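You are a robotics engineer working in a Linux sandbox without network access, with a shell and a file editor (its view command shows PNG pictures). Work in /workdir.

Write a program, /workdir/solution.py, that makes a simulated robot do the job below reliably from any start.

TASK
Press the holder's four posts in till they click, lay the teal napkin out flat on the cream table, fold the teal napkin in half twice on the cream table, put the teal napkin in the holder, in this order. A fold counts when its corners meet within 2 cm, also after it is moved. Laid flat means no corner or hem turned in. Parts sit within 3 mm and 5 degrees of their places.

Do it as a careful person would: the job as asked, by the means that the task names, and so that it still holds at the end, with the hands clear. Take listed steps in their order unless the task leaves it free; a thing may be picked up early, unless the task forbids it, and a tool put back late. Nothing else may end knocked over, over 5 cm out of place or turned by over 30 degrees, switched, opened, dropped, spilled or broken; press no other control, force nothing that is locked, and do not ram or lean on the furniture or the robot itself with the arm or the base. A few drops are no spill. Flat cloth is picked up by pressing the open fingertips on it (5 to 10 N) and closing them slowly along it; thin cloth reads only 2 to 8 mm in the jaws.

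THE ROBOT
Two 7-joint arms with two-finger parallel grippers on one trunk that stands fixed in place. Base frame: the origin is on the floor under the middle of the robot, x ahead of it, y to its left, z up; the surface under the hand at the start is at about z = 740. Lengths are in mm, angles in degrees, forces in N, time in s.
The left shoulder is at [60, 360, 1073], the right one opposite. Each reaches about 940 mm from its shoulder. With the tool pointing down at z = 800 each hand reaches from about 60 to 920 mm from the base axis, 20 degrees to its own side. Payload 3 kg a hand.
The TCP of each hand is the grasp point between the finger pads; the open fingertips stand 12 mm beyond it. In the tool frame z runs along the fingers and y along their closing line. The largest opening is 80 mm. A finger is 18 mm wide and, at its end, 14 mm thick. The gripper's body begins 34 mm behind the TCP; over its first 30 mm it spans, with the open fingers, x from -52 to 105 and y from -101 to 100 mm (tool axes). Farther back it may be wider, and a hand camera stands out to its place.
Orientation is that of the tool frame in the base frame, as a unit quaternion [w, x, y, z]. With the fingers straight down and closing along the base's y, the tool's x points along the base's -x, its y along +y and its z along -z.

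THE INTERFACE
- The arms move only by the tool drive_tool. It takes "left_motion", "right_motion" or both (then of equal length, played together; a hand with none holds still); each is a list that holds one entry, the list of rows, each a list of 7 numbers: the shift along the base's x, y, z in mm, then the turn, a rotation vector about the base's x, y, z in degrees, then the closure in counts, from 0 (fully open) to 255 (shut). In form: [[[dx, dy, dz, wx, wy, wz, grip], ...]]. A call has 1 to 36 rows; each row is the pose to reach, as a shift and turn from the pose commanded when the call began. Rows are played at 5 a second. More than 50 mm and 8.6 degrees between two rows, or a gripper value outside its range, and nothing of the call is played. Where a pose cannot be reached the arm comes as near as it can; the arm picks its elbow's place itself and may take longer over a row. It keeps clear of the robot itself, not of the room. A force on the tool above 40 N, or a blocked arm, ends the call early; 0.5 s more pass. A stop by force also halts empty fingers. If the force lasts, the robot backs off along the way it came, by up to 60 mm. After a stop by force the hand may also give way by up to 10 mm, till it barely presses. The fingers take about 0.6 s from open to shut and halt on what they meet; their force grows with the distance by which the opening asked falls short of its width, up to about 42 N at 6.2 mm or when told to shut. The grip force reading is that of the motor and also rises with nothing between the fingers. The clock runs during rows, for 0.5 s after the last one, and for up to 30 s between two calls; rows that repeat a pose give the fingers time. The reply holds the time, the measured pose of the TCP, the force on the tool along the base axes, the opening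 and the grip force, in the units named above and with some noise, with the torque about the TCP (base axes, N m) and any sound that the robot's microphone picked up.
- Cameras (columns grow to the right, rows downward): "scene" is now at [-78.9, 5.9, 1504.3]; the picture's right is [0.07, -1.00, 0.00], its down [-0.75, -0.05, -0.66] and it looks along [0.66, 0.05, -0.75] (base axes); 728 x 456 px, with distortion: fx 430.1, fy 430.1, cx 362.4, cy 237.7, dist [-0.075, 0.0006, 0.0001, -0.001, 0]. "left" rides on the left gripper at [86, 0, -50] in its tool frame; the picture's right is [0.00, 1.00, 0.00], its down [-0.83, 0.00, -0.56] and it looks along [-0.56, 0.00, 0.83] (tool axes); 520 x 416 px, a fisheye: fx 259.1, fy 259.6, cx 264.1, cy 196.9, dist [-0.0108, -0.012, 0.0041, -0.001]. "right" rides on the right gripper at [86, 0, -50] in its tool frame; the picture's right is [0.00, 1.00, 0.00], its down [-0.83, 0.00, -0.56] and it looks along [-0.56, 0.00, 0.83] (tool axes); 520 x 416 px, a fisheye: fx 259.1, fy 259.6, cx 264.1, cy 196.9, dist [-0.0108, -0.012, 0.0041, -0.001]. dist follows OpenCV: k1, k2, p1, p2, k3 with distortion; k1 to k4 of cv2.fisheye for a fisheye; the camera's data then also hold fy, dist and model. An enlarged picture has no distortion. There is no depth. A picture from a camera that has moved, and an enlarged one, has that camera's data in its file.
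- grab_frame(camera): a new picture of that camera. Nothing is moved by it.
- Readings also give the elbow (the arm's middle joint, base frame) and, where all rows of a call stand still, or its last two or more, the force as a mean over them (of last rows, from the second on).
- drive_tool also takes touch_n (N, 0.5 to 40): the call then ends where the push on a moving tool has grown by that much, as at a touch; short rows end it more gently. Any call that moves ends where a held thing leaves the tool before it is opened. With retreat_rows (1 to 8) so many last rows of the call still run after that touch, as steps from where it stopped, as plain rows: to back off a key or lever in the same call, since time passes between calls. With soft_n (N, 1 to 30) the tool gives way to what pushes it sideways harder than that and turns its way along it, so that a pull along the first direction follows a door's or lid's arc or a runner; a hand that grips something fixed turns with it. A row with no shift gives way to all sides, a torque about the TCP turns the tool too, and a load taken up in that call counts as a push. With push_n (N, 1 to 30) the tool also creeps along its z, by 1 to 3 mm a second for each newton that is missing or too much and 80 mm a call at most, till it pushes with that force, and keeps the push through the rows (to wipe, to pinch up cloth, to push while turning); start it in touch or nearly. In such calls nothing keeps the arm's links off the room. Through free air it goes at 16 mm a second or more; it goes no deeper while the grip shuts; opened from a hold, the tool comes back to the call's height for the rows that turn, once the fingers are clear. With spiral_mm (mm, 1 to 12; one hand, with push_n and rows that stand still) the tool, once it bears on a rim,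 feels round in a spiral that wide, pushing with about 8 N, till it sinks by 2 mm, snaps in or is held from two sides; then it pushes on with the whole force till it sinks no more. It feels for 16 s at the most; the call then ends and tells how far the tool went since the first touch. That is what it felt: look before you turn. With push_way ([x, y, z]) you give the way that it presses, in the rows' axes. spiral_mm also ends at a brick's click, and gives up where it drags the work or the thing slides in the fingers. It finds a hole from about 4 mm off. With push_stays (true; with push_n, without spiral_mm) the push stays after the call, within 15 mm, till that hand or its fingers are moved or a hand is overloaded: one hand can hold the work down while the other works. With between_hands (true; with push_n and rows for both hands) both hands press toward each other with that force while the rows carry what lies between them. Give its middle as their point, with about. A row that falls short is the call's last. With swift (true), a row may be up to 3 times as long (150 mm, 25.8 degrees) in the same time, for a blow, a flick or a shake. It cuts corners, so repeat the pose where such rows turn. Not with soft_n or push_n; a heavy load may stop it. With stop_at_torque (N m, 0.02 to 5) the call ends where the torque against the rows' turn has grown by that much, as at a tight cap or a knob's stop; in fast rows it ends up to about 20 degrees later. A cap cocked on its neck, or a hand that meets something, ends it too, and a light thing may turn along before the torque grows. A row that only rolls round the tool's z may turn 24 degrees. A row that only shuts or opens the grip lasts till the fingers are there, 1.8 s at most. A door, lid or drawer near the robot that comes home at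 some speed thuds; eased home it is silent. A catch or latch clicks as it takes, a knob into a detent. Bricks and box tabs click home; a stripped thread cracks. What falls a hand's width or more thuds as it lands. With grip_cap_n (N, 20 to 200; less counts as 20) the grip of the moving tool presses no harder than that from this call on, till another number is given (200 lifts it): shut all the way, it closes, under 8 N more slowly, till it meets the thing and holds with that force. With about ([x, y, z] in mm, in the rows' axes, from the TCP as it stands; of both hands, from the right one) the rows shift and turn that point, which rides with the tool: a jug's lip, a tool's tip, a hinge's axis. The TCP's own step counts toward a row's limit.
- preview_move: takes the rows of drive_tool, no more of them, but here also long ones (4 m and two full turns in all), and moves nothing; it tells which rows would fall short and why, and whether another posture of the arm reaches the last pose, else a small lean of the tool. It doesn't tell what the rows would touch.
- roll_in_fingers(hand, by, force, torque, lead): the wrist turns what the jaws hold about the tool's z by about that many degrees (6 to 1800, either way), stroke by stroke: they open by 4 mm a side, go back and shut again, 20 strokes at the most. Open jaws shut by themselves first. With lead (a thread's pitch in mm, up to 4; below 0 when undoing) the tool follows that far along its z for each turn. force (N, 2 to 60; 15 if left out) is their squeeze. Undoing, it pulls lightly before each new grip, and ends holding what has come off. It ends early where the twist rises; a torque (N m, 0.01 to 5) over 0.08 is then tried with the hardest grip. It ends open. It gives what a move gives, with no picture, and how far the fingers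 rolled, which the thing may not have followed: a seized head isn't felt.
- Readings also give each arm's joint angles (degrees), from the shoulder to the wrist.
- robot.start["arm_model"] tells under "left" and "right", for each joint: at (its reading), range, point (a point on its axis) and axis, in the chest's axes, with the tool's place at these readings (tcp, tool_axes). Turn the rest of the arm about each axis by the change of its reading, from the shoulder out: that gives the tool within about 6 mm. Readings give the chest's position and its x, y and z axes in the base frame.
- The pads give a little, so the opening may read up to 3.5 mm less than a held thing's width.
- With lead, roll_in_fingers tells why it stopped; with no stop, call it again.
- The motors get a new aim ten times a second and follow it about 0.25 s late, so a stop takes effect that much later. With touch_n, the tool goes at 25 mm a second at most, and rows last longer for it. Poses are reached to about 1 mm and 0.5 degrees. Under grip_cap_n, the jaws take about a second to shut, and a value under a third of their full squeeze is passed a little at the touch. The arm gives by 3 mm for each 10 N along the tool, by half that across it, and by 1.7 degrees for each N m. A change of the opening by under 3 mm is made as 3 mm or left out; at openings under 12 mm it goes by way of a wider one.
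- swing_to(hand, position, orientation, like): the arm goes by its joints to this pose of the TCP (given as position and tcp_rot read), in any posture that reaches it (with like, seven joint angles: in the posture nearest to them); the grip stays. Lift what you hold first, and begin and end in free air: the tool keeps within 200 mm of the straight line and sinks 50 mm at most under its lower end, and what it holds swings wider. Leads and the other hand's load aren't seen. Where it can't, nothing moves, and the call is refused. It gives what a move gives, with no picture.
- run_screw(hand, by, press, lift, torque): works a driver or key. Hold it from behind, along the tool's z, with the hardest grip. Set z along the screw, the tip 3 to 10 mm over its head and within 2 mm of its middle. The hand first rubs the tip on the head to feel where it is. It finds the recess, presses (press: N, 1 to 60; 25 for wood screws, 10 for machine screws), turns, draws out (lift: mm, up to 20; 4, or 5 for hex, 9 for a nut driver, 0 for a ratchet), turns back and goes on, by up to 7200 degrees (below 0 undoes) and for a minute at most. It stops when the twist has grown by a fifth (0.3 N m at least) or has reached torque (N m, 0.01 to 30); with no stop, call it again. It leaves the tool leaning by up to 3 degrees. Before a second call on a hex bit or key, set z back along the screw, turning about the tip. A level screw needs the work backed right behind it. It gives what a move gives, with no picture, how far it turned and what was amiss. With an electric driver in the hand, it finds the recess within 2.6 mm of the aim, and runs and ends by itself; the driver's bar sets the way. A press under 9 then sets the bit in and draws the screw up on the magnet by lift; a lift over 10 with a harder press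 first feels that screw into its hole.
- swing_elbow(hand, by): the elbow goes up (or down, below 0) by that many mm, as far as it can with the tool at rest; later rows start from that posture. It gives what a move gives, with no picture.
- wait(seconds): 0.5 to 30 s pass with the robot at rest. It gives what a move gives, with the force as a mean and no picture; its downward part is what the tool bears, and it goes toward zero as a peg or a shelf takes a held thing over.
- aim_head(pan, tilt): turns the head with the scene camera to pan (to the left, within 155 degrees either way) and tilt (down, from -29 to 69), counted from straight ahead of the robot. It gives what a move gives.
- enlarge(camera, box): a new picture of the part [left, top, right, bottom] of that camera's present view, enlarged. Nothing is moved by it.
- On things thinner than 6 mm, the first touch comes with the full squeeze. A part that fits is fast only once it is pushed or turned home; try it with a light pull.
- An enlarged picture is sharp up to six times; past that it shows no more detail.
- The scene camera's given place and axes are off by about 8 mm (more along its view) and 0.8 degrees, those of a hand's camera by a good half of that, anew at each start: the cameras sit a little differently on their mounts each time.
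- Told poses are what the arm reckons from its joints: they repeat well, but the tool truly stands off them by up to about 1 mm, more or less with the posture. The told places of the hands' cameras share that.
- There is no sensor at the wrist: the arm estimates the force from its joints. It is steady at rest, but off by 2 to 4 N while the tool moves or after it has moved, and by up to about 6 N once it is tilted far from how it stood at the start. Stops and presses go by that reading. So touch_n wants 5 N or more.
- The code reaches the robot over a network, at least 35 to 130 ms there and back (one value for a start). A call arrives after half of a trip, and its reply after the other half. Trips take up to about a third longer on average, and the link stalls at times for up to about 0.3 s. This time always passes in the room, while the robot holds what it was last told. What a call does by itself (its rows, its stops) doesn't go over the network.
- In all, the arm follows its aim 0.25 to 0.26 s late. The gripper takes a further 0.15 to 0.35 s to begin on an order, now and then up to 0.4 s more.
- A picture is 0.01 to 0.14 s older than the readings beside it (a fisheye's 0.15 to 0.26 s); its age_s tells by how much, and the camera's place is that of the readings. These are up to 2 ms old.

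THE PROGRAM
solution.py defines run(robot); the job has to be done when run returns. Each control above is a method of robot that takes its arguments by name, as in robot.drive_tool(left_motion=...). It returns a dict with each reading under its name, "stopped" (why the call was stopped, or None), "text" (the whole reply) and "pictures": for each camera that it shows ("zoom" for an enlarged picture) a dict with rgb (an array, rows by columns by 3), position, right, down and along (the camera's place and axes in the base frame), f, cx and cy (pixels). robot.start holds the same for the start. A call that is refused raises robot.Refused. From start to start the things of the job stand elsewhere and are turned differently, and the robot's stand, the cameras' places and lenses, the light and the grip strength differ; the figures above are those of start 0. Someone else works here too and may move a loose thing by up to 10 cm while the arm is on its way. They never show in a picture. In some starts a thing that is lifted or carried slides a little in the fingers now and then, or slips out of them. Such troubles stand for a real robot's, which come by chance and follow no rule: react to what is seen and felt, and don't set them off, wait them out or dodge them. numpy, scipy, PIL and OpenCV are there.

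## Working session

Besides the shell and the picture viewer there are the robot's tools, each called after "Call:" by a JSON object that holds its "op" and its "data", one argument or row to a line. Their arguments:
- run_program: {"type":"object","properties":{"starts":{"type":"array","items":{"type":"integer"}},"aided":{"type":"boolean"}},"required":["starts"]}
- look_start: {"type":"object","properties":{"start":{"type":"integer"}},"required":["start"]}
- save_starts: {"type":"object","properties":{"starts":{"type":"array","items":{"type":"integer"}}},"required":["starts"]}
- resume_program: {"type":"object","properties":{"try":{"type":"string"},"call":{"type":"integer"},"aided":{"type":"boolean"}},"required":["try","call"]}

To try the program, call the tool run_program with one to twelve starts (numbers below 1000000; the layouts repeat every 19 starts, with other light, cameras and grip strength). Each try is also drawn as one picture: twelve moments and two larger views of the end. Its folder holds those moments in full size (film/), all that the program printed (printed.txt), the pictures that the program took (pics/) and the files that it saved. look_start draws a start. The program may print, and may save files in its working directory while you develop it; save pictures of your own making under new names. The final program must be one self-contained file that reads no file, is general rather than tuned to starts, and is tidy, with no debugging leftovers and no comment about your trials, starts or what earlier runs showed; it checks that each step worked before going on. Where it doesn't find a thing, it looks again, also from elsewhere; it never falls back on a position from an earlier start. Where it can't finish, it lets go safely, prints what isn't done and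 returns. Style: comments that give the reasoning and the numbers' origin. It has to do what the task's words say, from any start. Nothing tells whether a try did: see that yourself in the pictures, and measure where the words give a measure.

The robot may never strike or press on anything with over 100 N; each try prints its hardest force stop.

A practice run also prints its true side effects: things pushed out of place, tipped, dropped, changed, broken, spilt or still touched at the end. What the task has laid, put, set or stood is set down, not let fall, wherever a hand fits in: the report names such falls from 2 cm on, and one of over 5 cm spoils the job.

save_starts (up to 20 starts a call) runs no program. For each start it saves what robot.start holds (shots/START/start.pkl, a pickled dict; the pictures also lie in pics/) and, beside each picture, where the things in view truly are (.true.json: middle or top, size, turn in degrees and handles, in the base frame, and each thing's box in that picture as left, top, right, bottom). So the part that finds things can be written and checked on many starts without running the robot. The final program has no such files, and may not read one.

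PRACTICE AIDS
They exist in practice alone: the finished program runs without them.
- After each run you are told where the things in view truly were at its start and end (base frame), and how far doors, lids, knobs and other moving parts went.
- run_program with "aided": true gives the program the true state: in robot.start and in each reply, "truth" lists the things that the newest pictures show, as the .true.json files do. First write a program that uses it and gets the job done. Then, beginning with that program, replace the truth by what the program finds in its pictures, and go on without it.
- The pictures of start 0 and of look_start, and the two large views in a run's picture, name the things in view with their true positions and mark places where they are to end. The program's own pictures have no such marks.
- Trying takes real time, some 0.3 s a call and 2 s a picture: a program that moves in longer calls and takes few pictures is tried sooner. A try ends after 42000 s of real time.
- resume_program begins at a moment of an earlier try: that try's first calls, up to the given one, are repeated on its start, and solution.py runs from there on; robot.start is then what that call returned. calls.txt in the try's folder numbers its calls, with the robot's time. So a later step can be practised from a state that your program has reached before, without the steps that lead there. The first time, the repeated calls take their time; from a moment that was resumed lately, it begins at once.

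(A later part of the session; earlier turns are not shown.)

View /workdir/v/a.png

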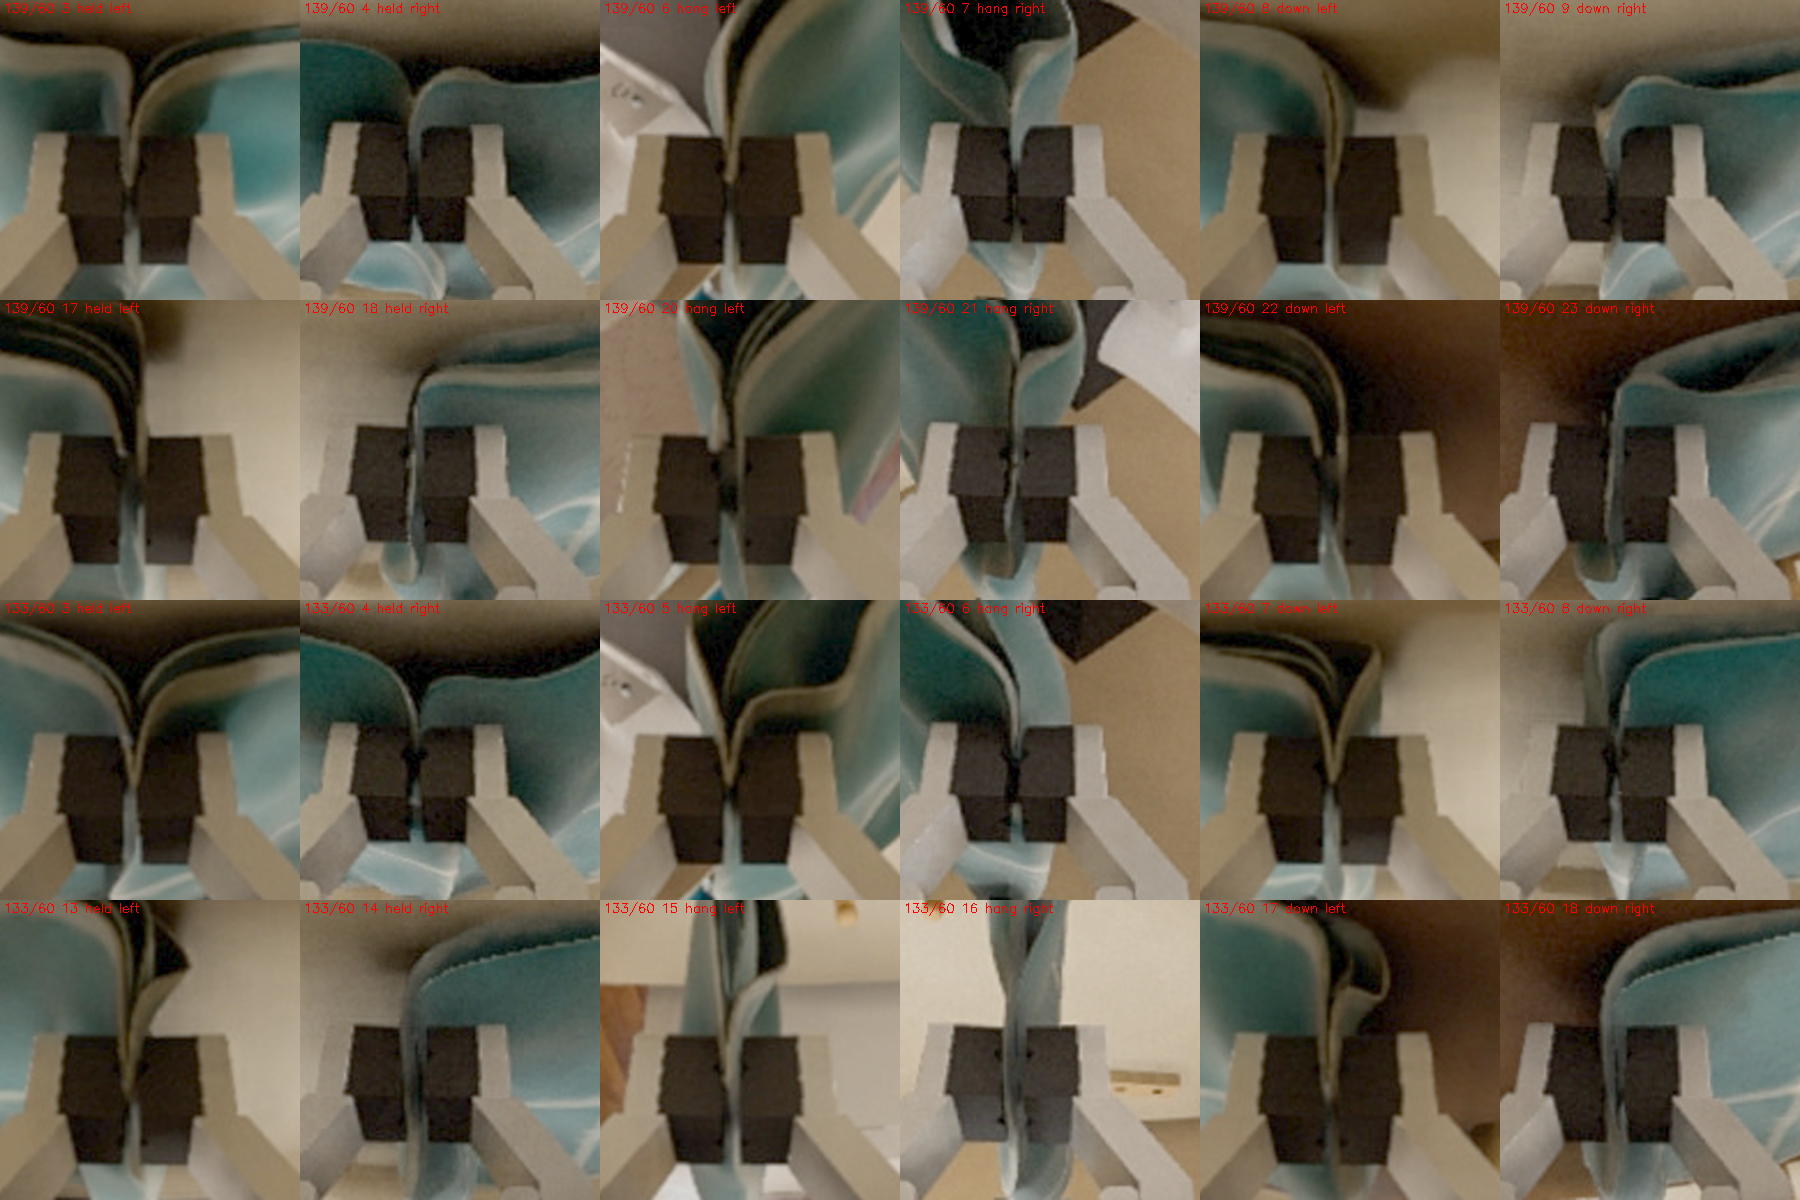

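```bash
cd /workdir && for r in $(ls -d runs/12[2-9]_* runs/13[0-7]_*); do n=$(grep -c "^T k" $r/log.txt); [ $n -gt 0 ] && echo == $r && grep "^T k" $r/log.txt | python3 -c "
import sys,re,numpy as np
for l in sys.stdin:
    h=l.split('[')[0]; w=re.search(r'\[[^\[\]]*\]',l).group(); s=np.array(eval(re.search(r'shut (\[\[.*?\]\])',l).group(1))); u=np.array(eval(re.search(r'up (\[\[.*?\]\])',l).group(1)))
    print(h,w,'shut',s[0,0]-s[1,0],s[3,0]-s[2,0],'up',u[0,0]-u[1,0],u[3,0]-u[2,0],'lat',u[:,1])
"; done | cut -c1-120
```

```text
== runs/124_start60
T k8 push 14 jaws 50 rows 10 off 0.0  [3.2, 1.9] shut 40 39 up 41 40 lat [ 3 -2 -1 -1]
T k5 push 25 jaws 48 rows 10 off 0.0  [1.9, 3.2] shut 43 37 up 55 27 lat [10  6  4 -2]
T k11 push 18 jaws 50 rows 20 off 0.0  [3.2, 1.9] shut 18 16 up 12 10 lat [-1 -6  2  0]
== runs/125_start60
T k8 push 10 jaws 50 rows 10 off 0.0  [5.1, 2.2] shut 50 40 up 55 46 lat [ 9 -3 -2 -4]
T k5 push 14 jaws 48 rows 10 off 0.0  [3.2, 3.5] shut 31 32 up 34 32 lat [ 2  0 -1  1]
T k11 push 12 jaws 48 rows 10 off 4  [3.2, 2.6] shut 21 22 up 25 27 lat [ 0  0  2 -1]
== runs/127_start60
T k8 push 12 jaws 49 rows 10 off 0.0  [2.2, 1.9] shut 46 44 up 46 44 lat [ 2  1  3 -1]
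T k12 push 12 jaws 49 rows 10 off 0.0  [2.2, 1.9] shut 50 47 up 47 44 lat [ 4  6 12  1]
== runs/128_start60
T k8 push 12 jaws 49 rows 10 off 0.0  [2.6, 2.6] shut 46 42 up 49 44 lat [8 0 0 1]
T k12 push 12 jaws 49 rows 10 off 0.0  [1.9, 2.2] shut 29 28 up 27 20 lat [ -6 -12 -15  -5]
T k4 push 12 jaws 49 rows 10 off 0.0  [3.2, 2.9] shut 25 24 up 26 28 lat [1 2 4 1]
T k8 push 12 jaws 49 rows 10 off 0.0  [2.6, 2.9] shut 54 31 up 52 30 lat [8 6 4 2]
== runs/136_start60
T k8 push 22 jaws 48 rows 10 off -2  [1.9, 2.6] shut 40 20 up 37 16 lat [ -2  -2  -8 -12]
T k13 push 22 jaws 48 rows 10 off 0.0  [10.2, 2.2] shut 34 36 up 38 38 lat [-2  1  4  2]
T k3 push 22 jaws 48 rows 10 off 0.0  [1.9, 2.6] shut 16 19 up 5 1 lat [-3  1  1 -5]
== runs/137_start60
T k8 push 14 jaws 58 rows 10 off -2  [1.9, 2.6] shut 29 25 up 35 25 lat [ -4  -1  -6 -11]
T k13 push 14 jaws 58 rows 10 off 0.0  [2.6, 2.6] shut 54 36 up 61 43 lat [9 5 6 5]
T k3 push 14 jaws 58 rows 10 off 0.0  [9.0, 2.6] shut 32 28 up 41 34 lat [  6 -15 -15   7]
```

```bash
cd /workdir && cat > /tmp/rect.py <<'E'
# rect.py cols run:idx... : any view rectified round the true corners' square, grid 20 mm
import sys; sys.path.insert(0,'/tmp')
from off import *
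from ld import load
import cv2
cols=int(sys.argv[1]); out=[]; px=560
for a in sys.argv[2:]:
  r,idx=a.split(':'); D=load(r)
  for i in ([int(i) for i in idx.split(',')] if idx[0].isdigit() else [i for i,d in enumerate(D) if d['tag'] in idx.split(',')]):
    d=D[i]; v=m.View(d['picture'],d['mount']); tr=d['truth']; z=min(c[2] for c in tr['own_corners'])+1
    ch=m.Chart(np.round(np.array(tr['centre'][:2])/20)*20,140,0.5); im=v.sample(ch.grid(z))[:px,:px,::-1]
    im=np.clip(255*(im/255.)**.7,0,255).astype(np.uint8).copy(); im[::40,::4]=0; im[::4,::40]=0
    for k,c in enumerate(tr['own_corners']): p=tuple(int(x) for x in ch.cells(c)); cv2.circle(im,p,2,(0,0,255),-1); cv2.putText(im,str(k),(p[0]+3,p[1]),0,.35,(0,0,255),1)
    cv2.putText(im,f"{r} {i} {d['tag']} {d['camera']} {v.eye.astype(int)} top {ch.origin}",(3,12),0,.42,(0,0,0),1); out.append(im)
while len(out)%cols: out.append(out[0]*0)
cv2.imwrite('/workdir/v/a.png',np.vstack([np.hstack(out[k:k+cols]) for k in range(0,len(out),cols)]))
E
python3 /tmp/rect.py 3 139_start60:12,13,15,16,26,27
```

```text
(no output)
```

View /workdir/v/a.png

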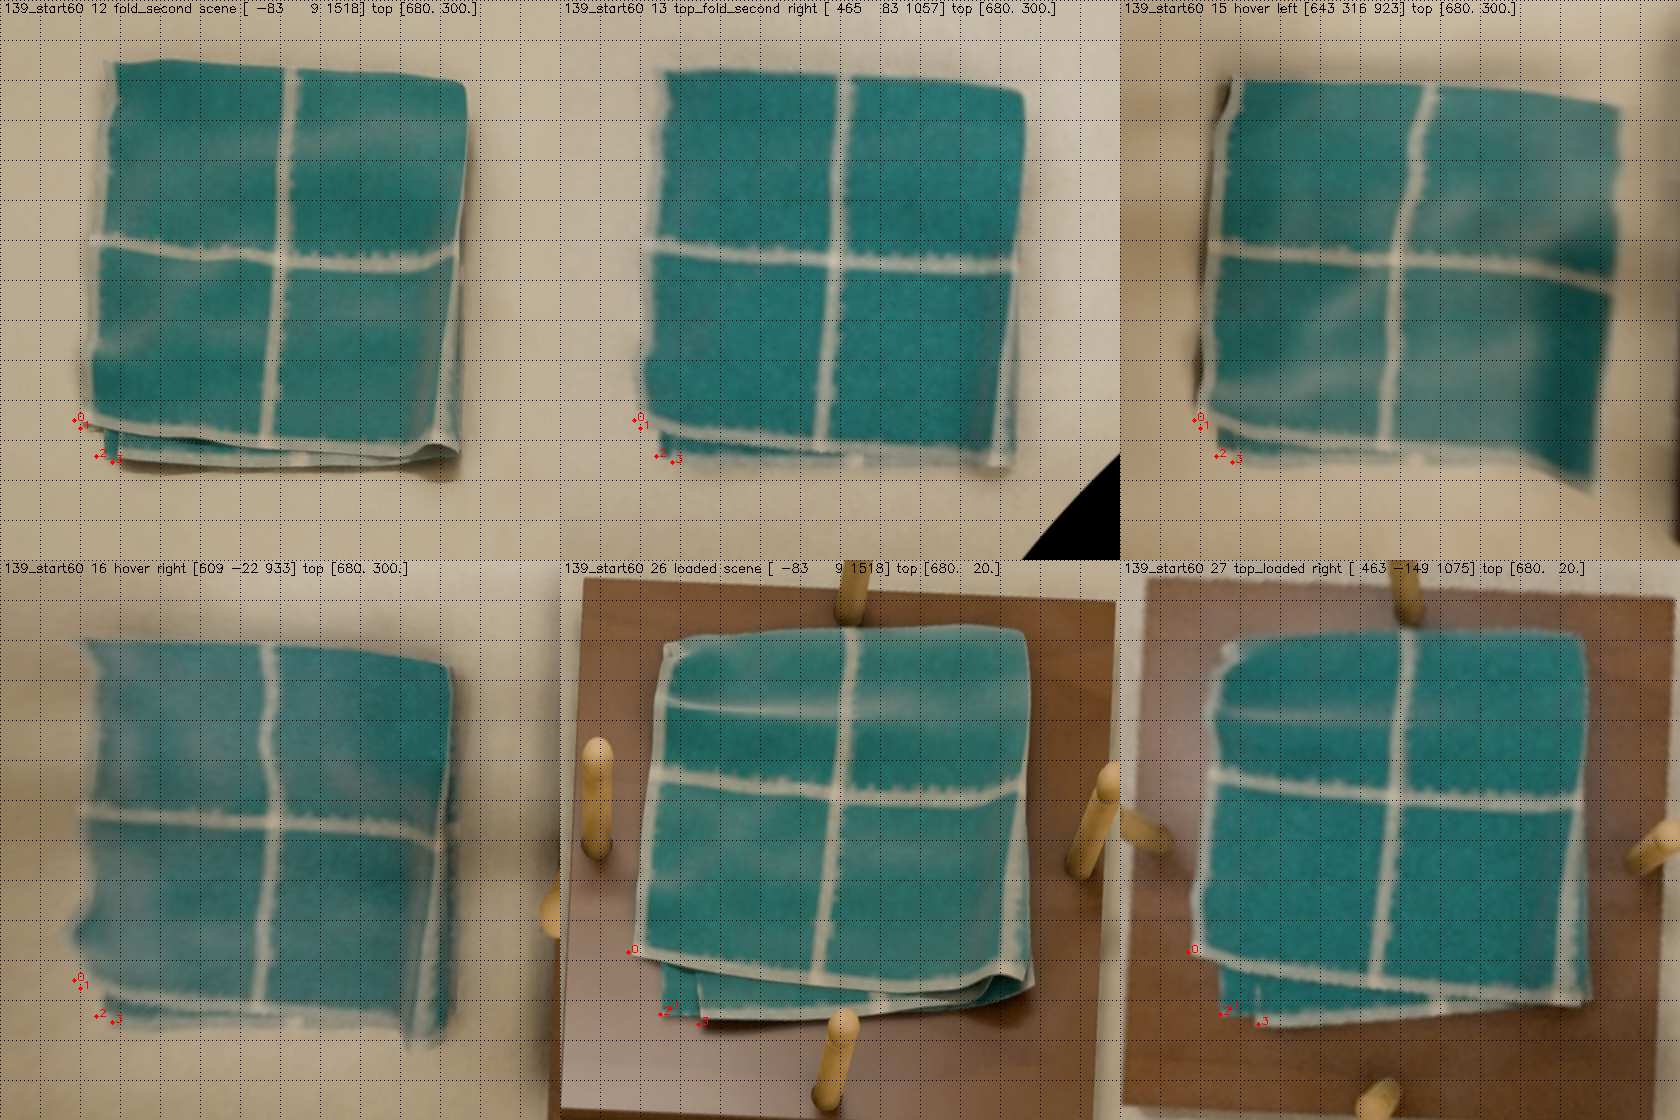

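```bash
cd /workdir && cat >> src/z48.py <<'E'
def jaw(n,h='left',tag='j'):
    r=n.rig.note(n.rig.robot.enlarge(camera=h,box=[204,215,324,335])); keep(n.room,tag,View(r['pictures']['zoom']),h)
def rl(n,tag):
    rig=n.rig; rig.look('scene'); C=corners(rig); H=n.hands
    hold=Hold(H.poses()); F=np.array([at(heading(hold.angle),0),at(heading(hold.angle+90),0),UP]); R=(C-rig.pose('left').p)@F.T
    log('  @'+tag,'max',round(max(dist(a,b) for a in C for b in C)),[rig.width(h) for h in H.pinches],R.round().astype(int).tolist(),np.linalg.norm(R,axis=1).round(),rig.now['time_s'])
E
cat /tmp/v3.py; /tmp/mk.sh 121_start60 z48.py <<'E'
def run(robot):
    room=Room(robot); restore(room); n=Napkin(room); o=n.see('strip'); H=n.hands
    to_first_carry(n,n.fold_second,o); jaw(n); rl(n,'held')
    H.shift(50*UP,speed=150); jaw(n); rl(n,'+50')
    H.shift(140*UP,speed=200,rest=2); jaw(n); jaw(n,'right'); rl(n,'hang')
    n.rig.wait(3); rl(n,'3 s'); n.rig.wait(10); jaw(n); rl(n,'13 s')
E
```

```text
# usage: v3.py cols run:idx-or-tags ...   raw pictures
import pickle,cv2,numpy as np,sys
cols=int(sys.argv[1]); out=[]; W=1560//cols; Hh=W*4//5
for a in sys.argv[2:]:
  r,idx=a.split(':'); S=pickle.load(open(f'/workdir/runs/{r}/seen.pkl','rb'))
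  for i in ([int(i) for i in idx.split(',')] if idx[0].isdigit() else [i for i,d in enumerate(S) if d['tag'] in idx.split(',') or d['tag']+d['camera'][0] in idx.split(',')]):
    im=cv2.resize(cv2.imdecode(S[i]['picture']['rgb'],1)[...,::-1],(W,Hh),interpolation=cv2.INTER_AREA); im=(255*(im/255.)**0.7).astype(np.uint8)
    cv2.putText(im,f"{r} {i} {S[i]['tag']} {S[i]['camera'][0]}",(3,14),0,.5,(0,0,255),1); out.append(im)
while len(out)%cols: out.append(out[0]*0)
cv2.imwrite('/workdir/v/a.png',np.vstack([np.hstack(out[k:k+cols]) for k in range(0,len(out),cols)]))
2816 lines
```

Call:
{"op": "resume_program", "data": {
  "try": "121_start60",
  "call": 391,
  "aided": true
}}

```text
start 60: the program ran to its end; ended at 693 s after 29 calls; force stops 0; side effects: nh napkin is still touched; picture: runs/140_start60/film.png
truly, at the start (base frame, mm): napkin holder middle [489.0, -147.0, 749.0], turned 110.0 degrees; beech post middle [389.0, 413.0, 778.0], turned -105.0 degrees; beech post middle [437.0, 400.0, 778.0], turned -105.0 degrees; beech post middle [486.0, 388.0, 778.0], turned -105.0 degrees; beech post middle [534.0, 375.0, 778.0], turned -105.0 degrees; teal napkin middle [570.0, 210.0, 763.0], its own corners [[502.0, 184.0, 741.0], [620.0, 111.0, 742.0], [523.0, 213.0, 777.0], [482.0, 322.0, 741.0]], 18% lying open; cream table top [620.0, 70.0, 740.0], turned -90.0 degrees; holder top [489.0, -147.0, 758.0], turned 110.0 degrees; drilled block middle [462.0, 394.0, 749.0], turned -105.0 degrees
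truly, at the end (base frame, mm): napkin holder middle [740.0, -284.0, 749.0], turned 85.0 degrees; beech post middle [751.0, -163.0, 779.0], turned -160.0 degrees; beech post middle [619.0, -274.0, 779.0], turned -174.0 degrees; beech post middle [862.0, -294.0, 779.0], turned -155.0 degrees; teal napkin middle [646.0, 121.0, 860.0], its own corners [[595.0, 194.0, 781.0], [605.0, 197.0, 776.0], [605.0, 197.0, 767.0], [594.0, 191.0, 771.0]], 7% lying open; cream table top [620.0, 70.0, 740.0], turned -90.0 degrees; holder top [740.0, -284.0, 758.0], turned 85.0 degrees; drilled block middle [461.0, 395.0, 749.0], turned -104.0 degrees
truly, parts that move: drink can ring pull turns from 0 (shut) to 100 (open) degrees: -0 at the start, -0 to -0 on the way, -0 at the end
```

```bash
/tmp/r.sh j 3
```

```text
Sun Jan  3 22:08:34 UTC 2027
140_start60
SEE strip #0 [651. 121.  31.] 373 184 fill 0.926 cell [0.0, 0.88, 0.95] area 63 C 4 | 0.51 top 756 hems 369 5 376 4 diag 372 373 z [741 742 741 741] t 648
  middle [[-182, -4], [187, -2], [190, -6], [-186, -4]]
  pinch off [ 2.   0.2 -0.1] [1.  0.  0.3] F [7.3 7.5] w [2.2, 1.9] t 674.0
  @held 149 [2.2, 1.9] [[-158, 17, -27], [167, 19, -27], [169, 17, -28], [-164, 15, -28]]
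  left behind 0.0
  @held max 333 [2.2, 1.9] [[-158, 17, -27], [167, 19, -27], [169, 17, -28], [-164, 15, -28]] [161. 170. 172. 167.] 674.0
  @+50 max 294 [2.2, 1.9] [[-140, 18, -77], [147, 18, -77], [149, 14, -78], [-145, 15, -78]] [160. 167. 169. 165.] 675.8
  @hang max 18 [2.2, 1.9] [[-7, 16, -178], [4, 12, -183], [4, 12, -192], [-9, 14, -188]] [179. 183. 192. 189.] 678.0
  @3 s max 17 [2.2, 1.9] [[-6, 15, -178], [5, 13, -183], [4, 12, -192], [-8, 13, -188]] [179. 183. 192. 188.] 682.0
  @13 s max 17 [2.2, 1.9] [[-6, 15, -178], [5, 13, -183], [4, 12, -192], [-8, 13, -188]] [179. 183. 192. 188.] 692.7
```

View /workdir/v/a.png

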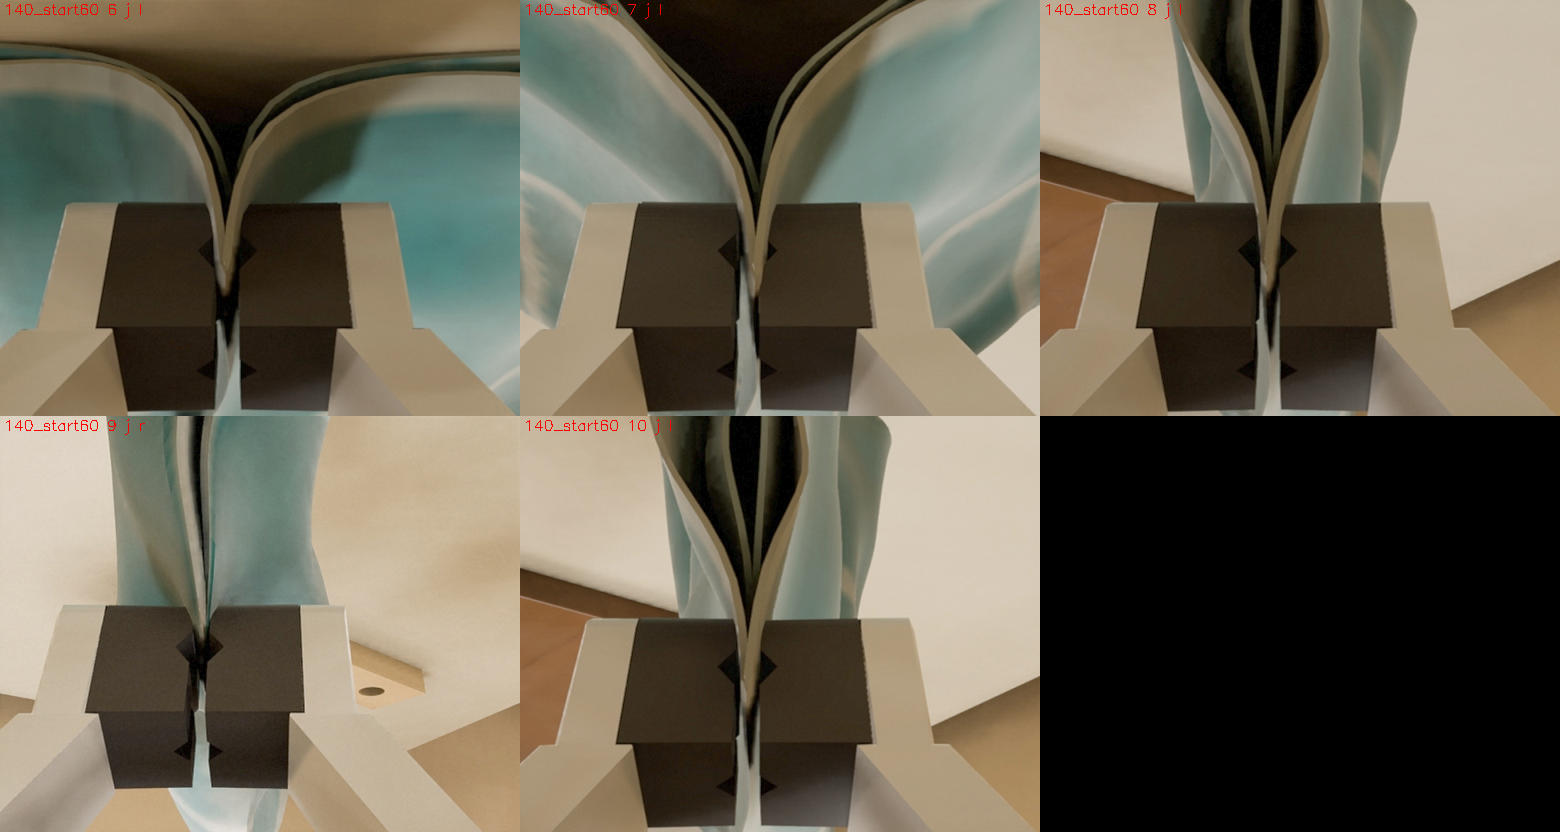

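```bash
cd /workdir && cat >> src/z48.py <<'E'
def side_pic(n):
    rig=n.rig; v=rig.look('scene'); C=corners(rig); P=[p.p for p in n.hands.poses().values()]+list(C)
    keep(n.room,'j',rig.enlarge(v,[p+[a,b,0] for p in P for a in (-40,40) for b in (-50,50)]))
def relay(n,tag,marks,end,pics=True,first=False,speed=90):
    H=n.hands; hold=Hold(H.poses()); W=[hold.poses(end-[b,0],TOUCH_Z+z,0,l) for b,z,l in marks]
    H.carry((hold.lift_way(end-[130,0],TOUCH_Z+200) if first else [hold.poses(end-[130,0],TOUCH_Z+200,0)])+W[:1],120,rest=4); rl(n,'   hang')
    H.carry(W[1:],speed); rl(n,tag)
    if pics: jaw(n); side_pic(n)
def smooth(n,place,ang,z=TABLE_Z,push=6.0,jaws=50):
    H=n.hands; rig=n.rig; a=heading(ang)
    pin={'left':Pinch(place,ang+90,jaws)}; P={'left':Pose(at(place,z+TIP+3),ang-90)}
    H.hover(pin,P); H.descend({'left':P['left'].moved(12*UP)}); H.press(push,['left'])
    H.work_jaws(80,{'left':-(80-jaws)/2*a},push); keep(n.room,'j',rig.look('left'),'left'); H.rise()
E
/tmp/mk.sh 121_start60 z48.py <<'E'
def run(robot):
    room=Room(robot); restore(room); n=Napkin(room); o=n.see('strip'); H=n.hands; end=np.array([620.,160])
    to_first_carry(n,n.fold_second,o)
    for k in range(3): relay(n,'down',DOUBLED_LAY,end,k<2,k==0)
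    H.let_go(); o=n.see('j'); gp(n,'F2',heading(0))
    a,r=o.side(0); l,w=o.side(90); smooth(n,o.box[:2]+(r-8-39)*a+(w-25)*l,angle_of(a)); o=n.see('j'); gp(n,'smooth',heading(0))
E
```

```text
2829 lines
```

Call:
{"op": "resume_program", "data": {
  "try": "121_start60",
  "call": 391,
  "aided": true
}}

```text
start 60: the program ran to its end; ended at 734 s after 53 calls; force stops 0; side effects: none; picture: runs/141_start60/film.png
truly, at the start (base frame, mm): napkin holder middle [489.0, -147.0, 749.0], turned 110.0 degrees; beech post middle [389.0, 413.0, 778.0], turned -105.0 degrees; beech post middle [437.0, 400.0, 778.0], turned -105.0 degrees; beech post middle [486.0, 388.0, 778.0], turned -105.0 degrees; beech post middle [534.0, 375.0, 778.0], turned -105.0 degrees; teal napkin middle [570.0, 210.0, 763.0], its own corners [[502.0, 184.0, 741.0], [620.0, 111.0, 742.0], [523.0, 213.0, 777.0], [482.0, 322.0, 741.0]], 18% lying open; cream table top [620.0, 70.0, 740.0], turned -90.0 degrees; holder top [489.0, -147.0, 758.0], turned 110.0 degrees; drilled block middle [462.0, 394.0, 749.0], turned -105.0 degrees
truly, at the end (base frame, mm): napkin holder middle [740.0, -284.0, 749.0], turned 85.0 degrees; beech post middle [730.0, -406.0, 779.0], turned -170.0 degrees; beech post middle [751.0, -163.0, 779.0], turned -160.0 degrees; beech post middle [619.0, -274.0, 779.0], turned -174.0 degrees; beech post middle [862.0, -294.0, 779.0], turned -155.0 degrees; teal napkin middle [537.0, 165.0, 744.0], its own corners [[460.0, 262.0, 742.0], [464.0, 258.0, 741.0], [445.0, 253.0, 741.0], [441.0, 247.0, 745.0]], 26% lying open; cream table top [620.0, 70.0, 740.0], turned -90.0 degrees; holder top [740.0, -284.0, 758.0], turned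 85.0 degrees; drink can ring pull middle [553.0, -573.0, 1024.0], turned to -0.0 degrees (shut 0.0, open 100.0); drink can middle [548.0, -570.0, 968.0], turned -120.0 degrees
truly, parts that move: drink can ring pull turns from 0 (shut) to 100 (open) degrees: -0 at the start, -0 to -0 on the way, -0 at the end
```

```bash
/tmp/r.sh j 4
```

```text
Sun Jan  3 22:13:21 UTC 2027
141_start60
SEE strip #0 [651. 121.  31.] 373 184 fill 0.925 cell [0.0, 0.88, 0.95] area 63 C 4 | 0.51 top 756 hems 369 5 376 4 diag 372 373 z [741 742 741 741] t 648
  middle [[-182, -3], [187, -1], [190, -6], [-186, -4]]
  pinch off [ 2.   0.3 -0. ] [ 0.8  0.3 -0. ] F [5.8 6.8] w [2.2, 1.9] t 668.9
  @held 147 [2.2, 1.9] [[-150, 27, -27], [166, 21, -27], [169, 17, -28], [-161, 19, -27]]
  left behind 0.0
  @   hang max 23 [2.2, 1.9] [[-14, 19, -165], [-1, 17, -175], [0, 16, -183], [-18, 13, -181]] [167. 176. 184. 183.] 675.2
  @down max 20 [2.2, 1.9] [[-154, 30, -19], [-150, 27, -21], [-164, 22, -21], [-168, 20, -18]] [158. 153. 166. 170.] 680.7
  @   hang max 21 [2.2, 1.9] [[-16, 21, -167], [-11, 16, -175], [-12, 16, -187], [-21, 12, -183]] [169. 176. 188. 185.] 686.0
  @down max 22 [2.2, 1.9] [[-150, 32, -19], [-147, 27, -21], [-164, 22, -21], [-168, 19, -17]] [155. 151. 167. 169.] 691.0
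  @   hang max 24 [2.2, 1.9] [[-17, 18, -167], [-10, 10, -176], [-11, 12, -189], [-23, 7, -184]] [169. 177. 190. 186.] 696.2
  @down max 26 [2.2, 1.9] [[-153, 31, -21], [-151, 24, -22], [-169, 20, -22], [-173, 15, -18]] [158. 155. 172. 175.] 701.1
SEE j #10 [548. 161.  -3.] 198 181 fill 0.907 cell [0.0, 0.0, 0.87] area 33 C 4 | 0.25 top 764 hems 7 18 8 25 diag 19 24 z [743 741 741 745] t 714
  ##F2 max 25 [[0, 0, 3], [2, -6, 1], [-16, -10, 1], [-20, -15, 5]] t 713.5
SEE j #12 [543. 162.  -0.] 192 181 fill 0.921 cell [0.0, 0.0, 0.88] area 32 C 4 | 0.26 top 760 hems 6 20 8 24 diag 18 26 z [742 741 741 745] t 734
  ##smooth max 26 [[0, 0, 2], [4, -4, 1], [-15, -9, 1], [-19, -15, 5]] t 733.8
```

View /workdir/v/a.png

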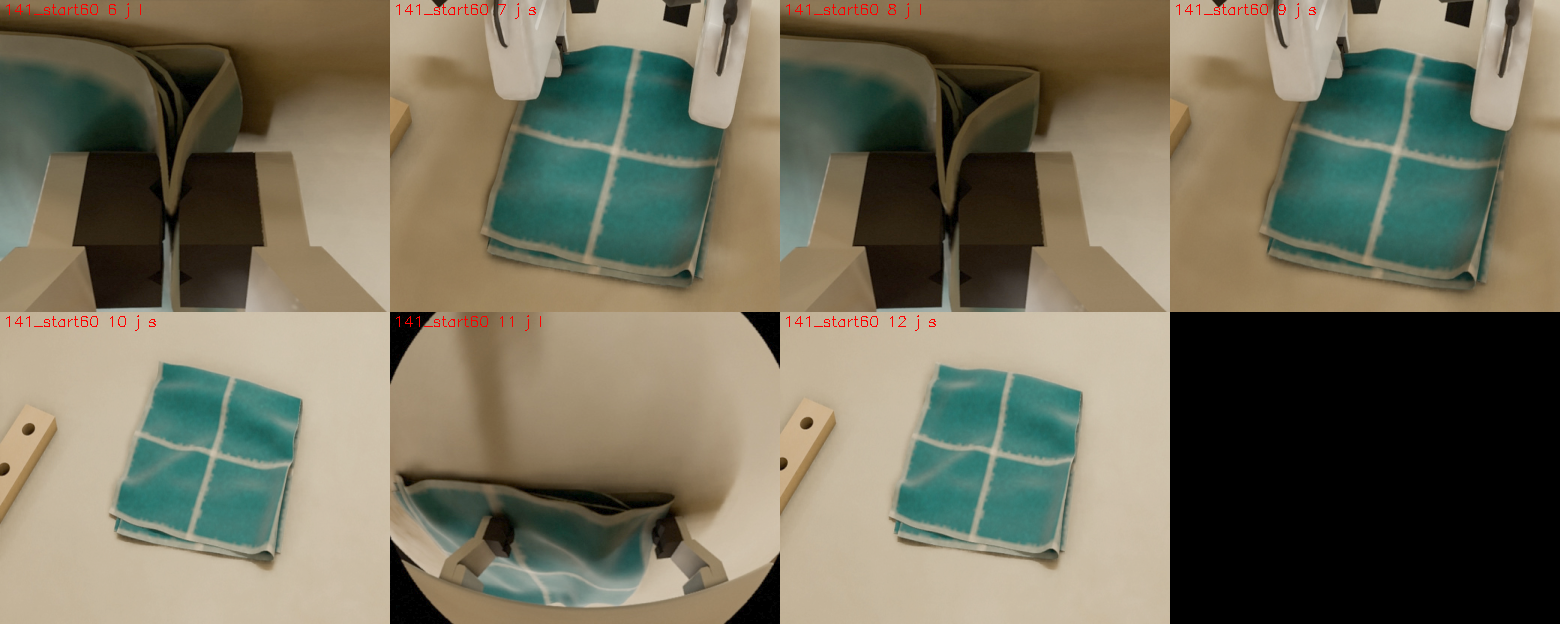

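```bash
cd /workdir && cat >> src/z48.py <<'E'
def iron(n,o,inset=7,push=10.0,spots=(-45,45,-136,136)):
    H=n.hands; rig=n.rig; room=n.room; a=o.side(0)[0]; out,w=o.side(angle_of(a)-90); last=None
    for s in spots:
        place=o.box[:2]+(w-inset)*out+s*a; pin=Pinch(place,angle_of(out),80.0,tilts=(0,8,-8,16,-16,24,-24))
        opts=sorted(((c+5*(h!=last),h,p) for h in HANDS for c,p in H.stances(h,pin)),key=lambda x:x[0])
        if not opts: log('no stance',s); continue
        _,h,p=opts[0]; H.pinches={h:pin}
        if h!=last: room.park(); room.travel(h,p.at_height(TRAVEL_Z),opening=0.0)
        rig.go({h:p.moved(35*UP)},opening=0.0,rest=3); H.descend({h:p.moved(10*UP)}); H.press(7.0,[h]); H.work_jaws(80,{h:np.zeros(2)},push); H.shift(35*UP,speed=100)
        log('iron',s,h,p,rig.now['time_s']); last=h
E
/tmp/mk.sh 121_start60 z48.py <<'E'
def run(robot):
    room=Room(robot); restore(room); n=Napkin(room); o=n.see('j'); H=n.hands; end=np.array([620.,160])
    iron(n,o,spots=(-136,-45,45,136)); o=n.see('j'); gp(n,'ironed',heading(30))
    to_first_carry(n,n.fold_second,o); jaw(n)
    for k in range(2): relay(n,'down',DOUBLED_LAY,end,True,k==0)
    H.let_go(); o=n.see('j'); gp(n,'F2',heading(0))
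E
```

```text
2839 lines
```

Call:
{"op": "resume_program", "data": {
  "try": "121_start60",
  "call": 391,
  "aided": true
}}

```text
start 60: the program ran to its end; ended at 783 s after 69 calls; force stops 0; side effects: none; picture: runs/142_start60/film.png
truly, at the start (base frame, mm): napkin holder middle [489.0, -147.0, 749.0], turned 110.0 degrees; beech post middle [389.0, 413.0, 778.0], turned -105.0 degrees; beech post middle [437.0, 400.0, 778.0], turned -105.0 degrees; beech post middle [486.0, 388.0, 778.0], turned -105.0 degrees; beech post middle [534.0, 375.0, 778.0], turned -105.0 degrees; teal napkin middle [570.0, 210.0, 763.0], its own corners [[502.0, 184.0, 741.0], [620.0, 111.0, 742.0], [523.0, 213.0, 777.0], [482.0, 322.0, 741.0]], 18% lying open; cream table top [620.0, 70.0, 740.0], turned -90.0 degrees; holder top [489.0, -147.0, 758.0], turned 110.0 degrees; drilled block middle [462.0, 394.0, 749.0], turned -105.0 degrees
truly, at the end (base frame, mm): napkin holder middle [740.0, -284.0, 749.0], turned 85.0 degrees; beech post middle [730.0, -406.0, 779.0], turned -170.0 degrees; beech post middle [751.0, -163.0, 779.0], turned -160.0 degrees; beech post middle [619.0, -274.0, 779.0], turned -174.0 degrees; beech post middle [862.0, -294.0, 779.0], turned -155.0 degrees; teal napkin middle [517.0, 109.0, 748.0], its own corners [[458.0, 253.0, 741.0], [453.0, 249.0, 741.0], [509.0, 48.0, 741.0], [404.0, -12.0, 743.0]], 33% lying open; cream table top [620.0, 70.0, 740.0], turned -90.0 degrees; holder top [740.0, -284.0, 758.0], turned 85.0 degrees; drink can ring pull middle [553.0, -573.0, 1024.0], turned to -0.0 degrees (shut 0.0, open 100.0); drink can middle [548.0, -570.0, 968.0], turned -120.0 degrees
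truly, parts that move: drink can ring pull turns from 0 (shut) to 100 (open) degrees: -0 at the start, -0 to -0 on the way, -0 at the end
```

```bash
/tmp/r.sh j 4
```

```text
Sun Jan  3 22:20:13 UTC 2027
142_start60
SEE j #0 [651. 121.  31.] 373 184 fill 0.926 cell [0.0, 0.88, 0.95] area 63 C 4 | 0.51 top 756 hems 369 5 376 4 diag 372 373 z [741 742 741 741] t 648
iron -136 left <[579.6 -21.9 752. ] yaw -59 lean [ 0. -0.]> 667.3
iron -45 left <[657.3  25.5 752. ] yaw -59 lean [ 0. -0.]> 682.7
iron 45 left <[734.1  72.4 752. ] yaw -59 lean [ 0. -0.]> 693.6
iron 136 left <[811.8 119.8 754. ] yaw -59 lean [  8.3 -13.7]> 704.8
SEE j #1 [624.  96.  25.] 358 186 fill 0.905 cell [0.0, 0.42, 0.9] area 60 C 3 | 0.49 top 756 hems 364 3 370 4 diag 367 367 z [741 742 741 741] t 710
  ##ironed max 370 [[0, 0, 1], [363, -36, 2], [365, -38, 1], [-3, -2, 1]] t 709.7
  middle [[-184, -5], [180, -12], [182, -14], [-187, -7]]
  pinch off [1.9 0.  0. ] [ 0.8  0.  -0.2] F [5.9 6.6] w [1.9, 1.9] t 736.3
  @held 148 [1.9, 1.9] [[-166, 7, -27], [159, 26, -27], [163, 27, -28], [-171, 6, -28]]
  left behind 0.0
  @   hang max 208 [1.9, 1.9] [[-19, 11, -172], [-13, 11, -180], [94, -144, -211], [-17, -194, -209]] [174. 181. 273. 286.] 742.6
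  @down max 245 [2.2, 1.9] [[-166, 14, -21], [-164, 17, -22], [-114, -144, -23], [-215, -223, -19]] [168. 166. 185. 310.] 748.1
  @   hang max 229 [1.9, 1.9] [[-29, 10, -174], [-22, 10, -181], [92, -181, -210], [-37, -189, -209]] [176. 182. 292. 284.] 753.4
  @down max 270 [1.9, 1.9] [[-162, 19, -21], [-167, 15, -21], [-111, -186, -21], [-215, -246, -18]] [165. 169. 218. 327.] 758.6
SEE j #12 [536. 109.  78.] 291 199 fill 0.721 cell [0.0, 0.1, 0.69] area 42 C 2 | 0.33 top 776 hems 6 209 121 270 diag 211 266 z [741 741 741 743] t 783
  ##F2 max 270 [[0, 0, 1], [-5, -4, 1], [51, -205, 1], [-54, -265, 3]] t 782.6
```

View /workdir/v/a.png

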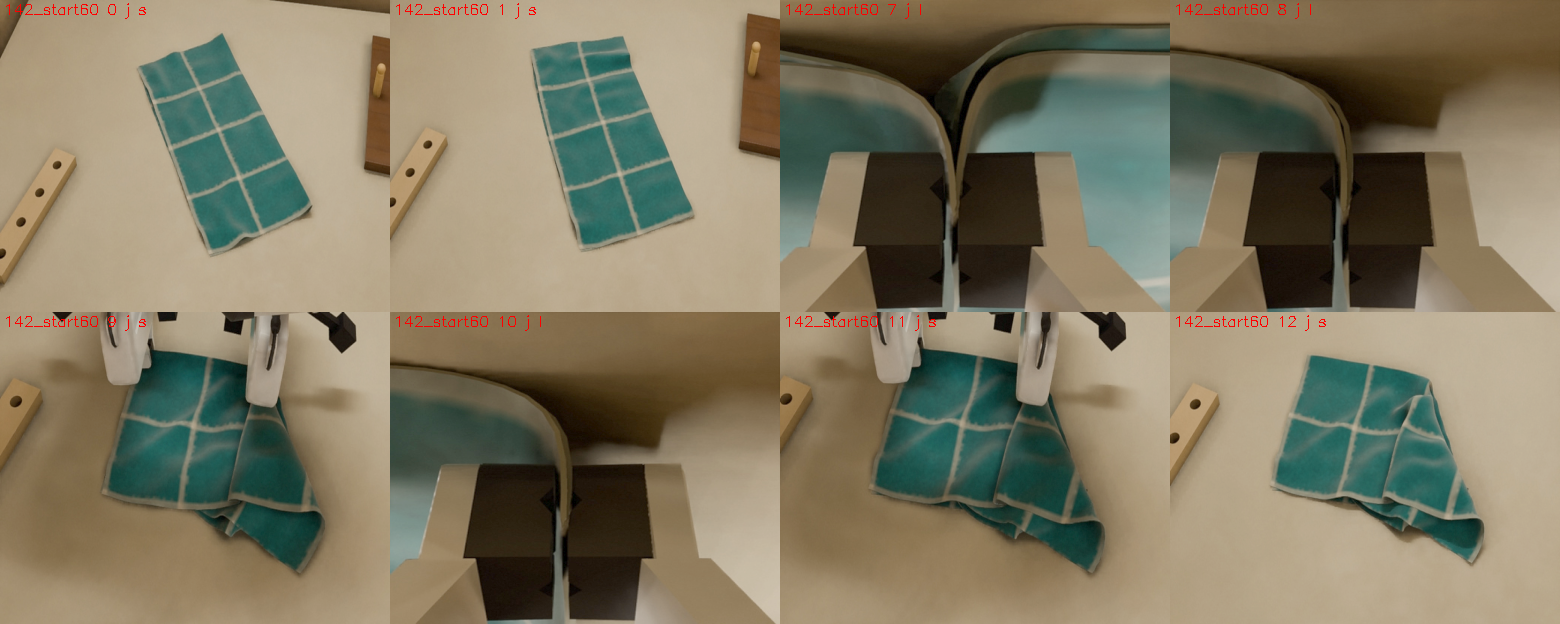

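```bash
cd /workdir && cat >> src/z48.py <<'E'
def mpinch(n,depths=(5,164),tilts=(3,9),jaws=47,push=12,mode='pos',first=True,bow=0,hands=HANDS):
    H=n.hands; rig=n.rig; rig.look('scene'); C=corners(rig)[:,:2]
    a=heading(30); s=C@a; rear,front=C[s<s.mean()].mean(0),C[s>s.mean()].mean(0); a=unit(front-rear); line=left_of(a); ang=angle_of(a); rim=(rear+front)/2
    def PP(rim):
        pin={h:Pinch(rim-d*line,ang+90,jaws,push=push) for h,d in zip(HANDS,depths) if h in hands}
        return pin,{h:tilted(at(pin[h].place,TABLE_Z+dip(t)),ang-90*SIDE[h],t) for h,t in zip(HANDS,tilts) if h in hands}
    pin,P=PP(rim)
    if first: H.hover(pin,P)
    else: rig.go({h:p.at_height(TRAVEL_Z) for h,p in P.items()},opening=jaws,rest=2)
    v=rig.look('left'); e=find_edge(v,n.room.cream['left'],rim,-line); pin,P=PP(rim-e*line); H.pinches=pin; H.raked={h:0 for h in HANDS}
    rig.go({h:p.moved(30*UP) for h,p in P.items()},speed=200); rig.go({h:p.moved(8*UP) for h,p in P.items()},speed=60); H.press(min(push,7.0),hands)
    if push>7: H.press(push,hands)
    jaw(n)
    if mode=='pos': rig.set_jaws(hands,0.0,rows=7)
    else: H.work_jaws(0.0,{h:np.zeros(2) for h in hands},push)
    rig.go({h:Pose(rig.pose(h).p+20*UP,p.yaw,p.lean) for h,p in P.items()},speed=60); log('edge',e); jaw(n); rl(n,'held'); return line
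E
/tmp/mk.sh 121_start60 z48.py <<'E'
def run(robot):
    room=Room(robot); restore(room); n=Napkin(room); H=n.hands; end=np.array([620.,160])
    mpinch(n)
    for k in range(2): relay(n,'down',DOUBLED_LAY,end,k==0,k==0)
    H.let_go(); gp(n,'F2',heading(0))
E
```

```text
2854 lines
```

Call:
{"op": "resume_program", "data": {
  "try": "121_start60",
  "call": 391,
  "aided": true
}}

```text
start 60: the program ran to its end; ended at 709 s after 27 calls; force stops 0; side effects: none; picture: runs/143_start60/film.png
truly, at the start (base frame, mm): napkin holder middle [489.0, -147.0, 749.0], turned 110.0 degrees; beech post middle [389.0, 413.0, 778.0], turned -105.0 degrees; beech post middle [437.0, 400.0, 778.0], turned -105.0 degrees; beech post middle [486.0, 388.0, 778.0], turned -105.0 degrees; beech post middle [534.0, 375.0, 778.0], turned -105.0 degrees; teal napkin middle [570.0, 210.0, 763.0], its own corners [[502.0, 184.0, 741.0], [620.0, 111.0, 742.0], [523.0, 213.0, 777.0], [482.0, 322.0, 741.0]], 18% lying open; cream table top [620.0, 70.0, 740.0], turned -90.0 degrees; holder top [489.0, -147.0, 758.0], turned 110.0 degrees; drilled block middle [462.0, 394.0, 749.0], turned -105.0 degrees
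truly, at the end (base frame, mm): napkin holder middle [740.0, -284.0, 749.0], turned 85.0 degrees; beech post middle [730.0, -406.0, 779.0], turned -170.0 degrees; beech post middle [751.0, -163.0, 779.0], turned -160.0 degrees; beech post middle [619.0, -274.0, 779.0], turned -174.0 degrees; beech post middle [862.0, -294.0, 779.0], turned -155.0 degrees; teal napkin middle [520.0, 96.0, 750.0], its own corners [[452.0, 236.0, 741.0], [450.0, 234.0, 741.0], [505.0, 1.0, 741.0], [390.0, 56.0, 743.0]], 34% lying open; cream table top [620.0, 70.0, 740.0], turned -90.0 degrees; holder top [740.0, -284.0, 758.0], turned 85.0 degrees; drilled block middle [461.0, 395.0, 749.0], turned -104.0 degrees
truly, parts that move: drink can ring pull turns from 0 (shut) to 100 (open) degrees: -0 at the start, -0 to -0 on the way, -0 at the end
```

```bash
/tmp/r.sh j 4
```

```text
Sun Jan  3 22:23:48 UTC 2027
143_start60
edge -4.0
  @held max 348 [1.6, 1.9] [[-161, 3, -27], [170, 1, -27], [179, -5, -28], [-169, 1, -28]] [164. 173. 182. 171.] 671.0
  @   hang max 256 [1.6, 1.9] [[-19, 1, -172], [-19, 1, -181], [110, -217, -212], [-61, -136, -210]] [173. 182. 322. 257.] 677.3
  @down max 247 [1.6, 1.9] [[-167, -2, -20], [-170, -1, -21], [-92, -235, -21], [-228, -177, -19]] [168. 171. 253. 289.] 682.2
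  @   hang max 249 [1.6, 1.9] [[-25, -1, -171], [-26, -2, -180], [68, -229, -210], [-51, -141, -208]] [173. 182. 318. 257.] 687.5
  @down max 241 [1.6, 1.9] [[-168, -4, -21], [-170, -6, -21], [-115, -239, -21], [-228, -188, -19]] [170. 172. 266. 296.] 692.6
  ##F2 max 241 [[0, 0, 1], [-2, -2, 1], [53, -235, 1], [-62, -180, 3]] t 709.1
```

View /workdir/v/a.png

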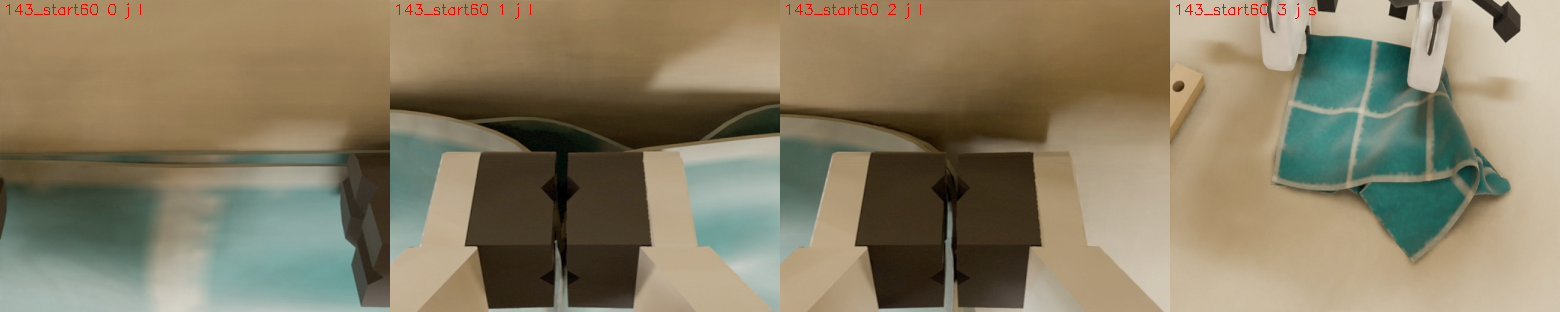

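```bash
cd /workdir && cat >> src/z48.py <<'E'
def margin(n,by=16):
    H=n.hands; line=mpinch(n,depths=(5,164),push=5,hands=['left'])
    H.shift(at(-by*line,0),speed=40); H.shift(-17*UP,speed=60); H.work_jaws(56,{'left':np.zeros(2)},3.0); H.shift(25*UP,speed=100); jaw(n); H.rise()
E
/tmp/mk.sh 121_start60 z48.py <<'E'
def run(robot):
    room=Room(robot); restore(room); n=Napkin(room); H=n.hands; end=np.array([620.,160])
    margin(n); gp(n,'margin',heading(30))
    mpinch(n,depths=(8,166),tilts=(9,9),push=9,mode='push')
    for k in range(2): relay(n,'down',DOUBLED_LAY,end,k==0,k==0)
    H.let_go(); gp(n,'F2',heading(0)); keep(room,'j',room.look('left'),'left')
E
```

```text
2858 lines
```

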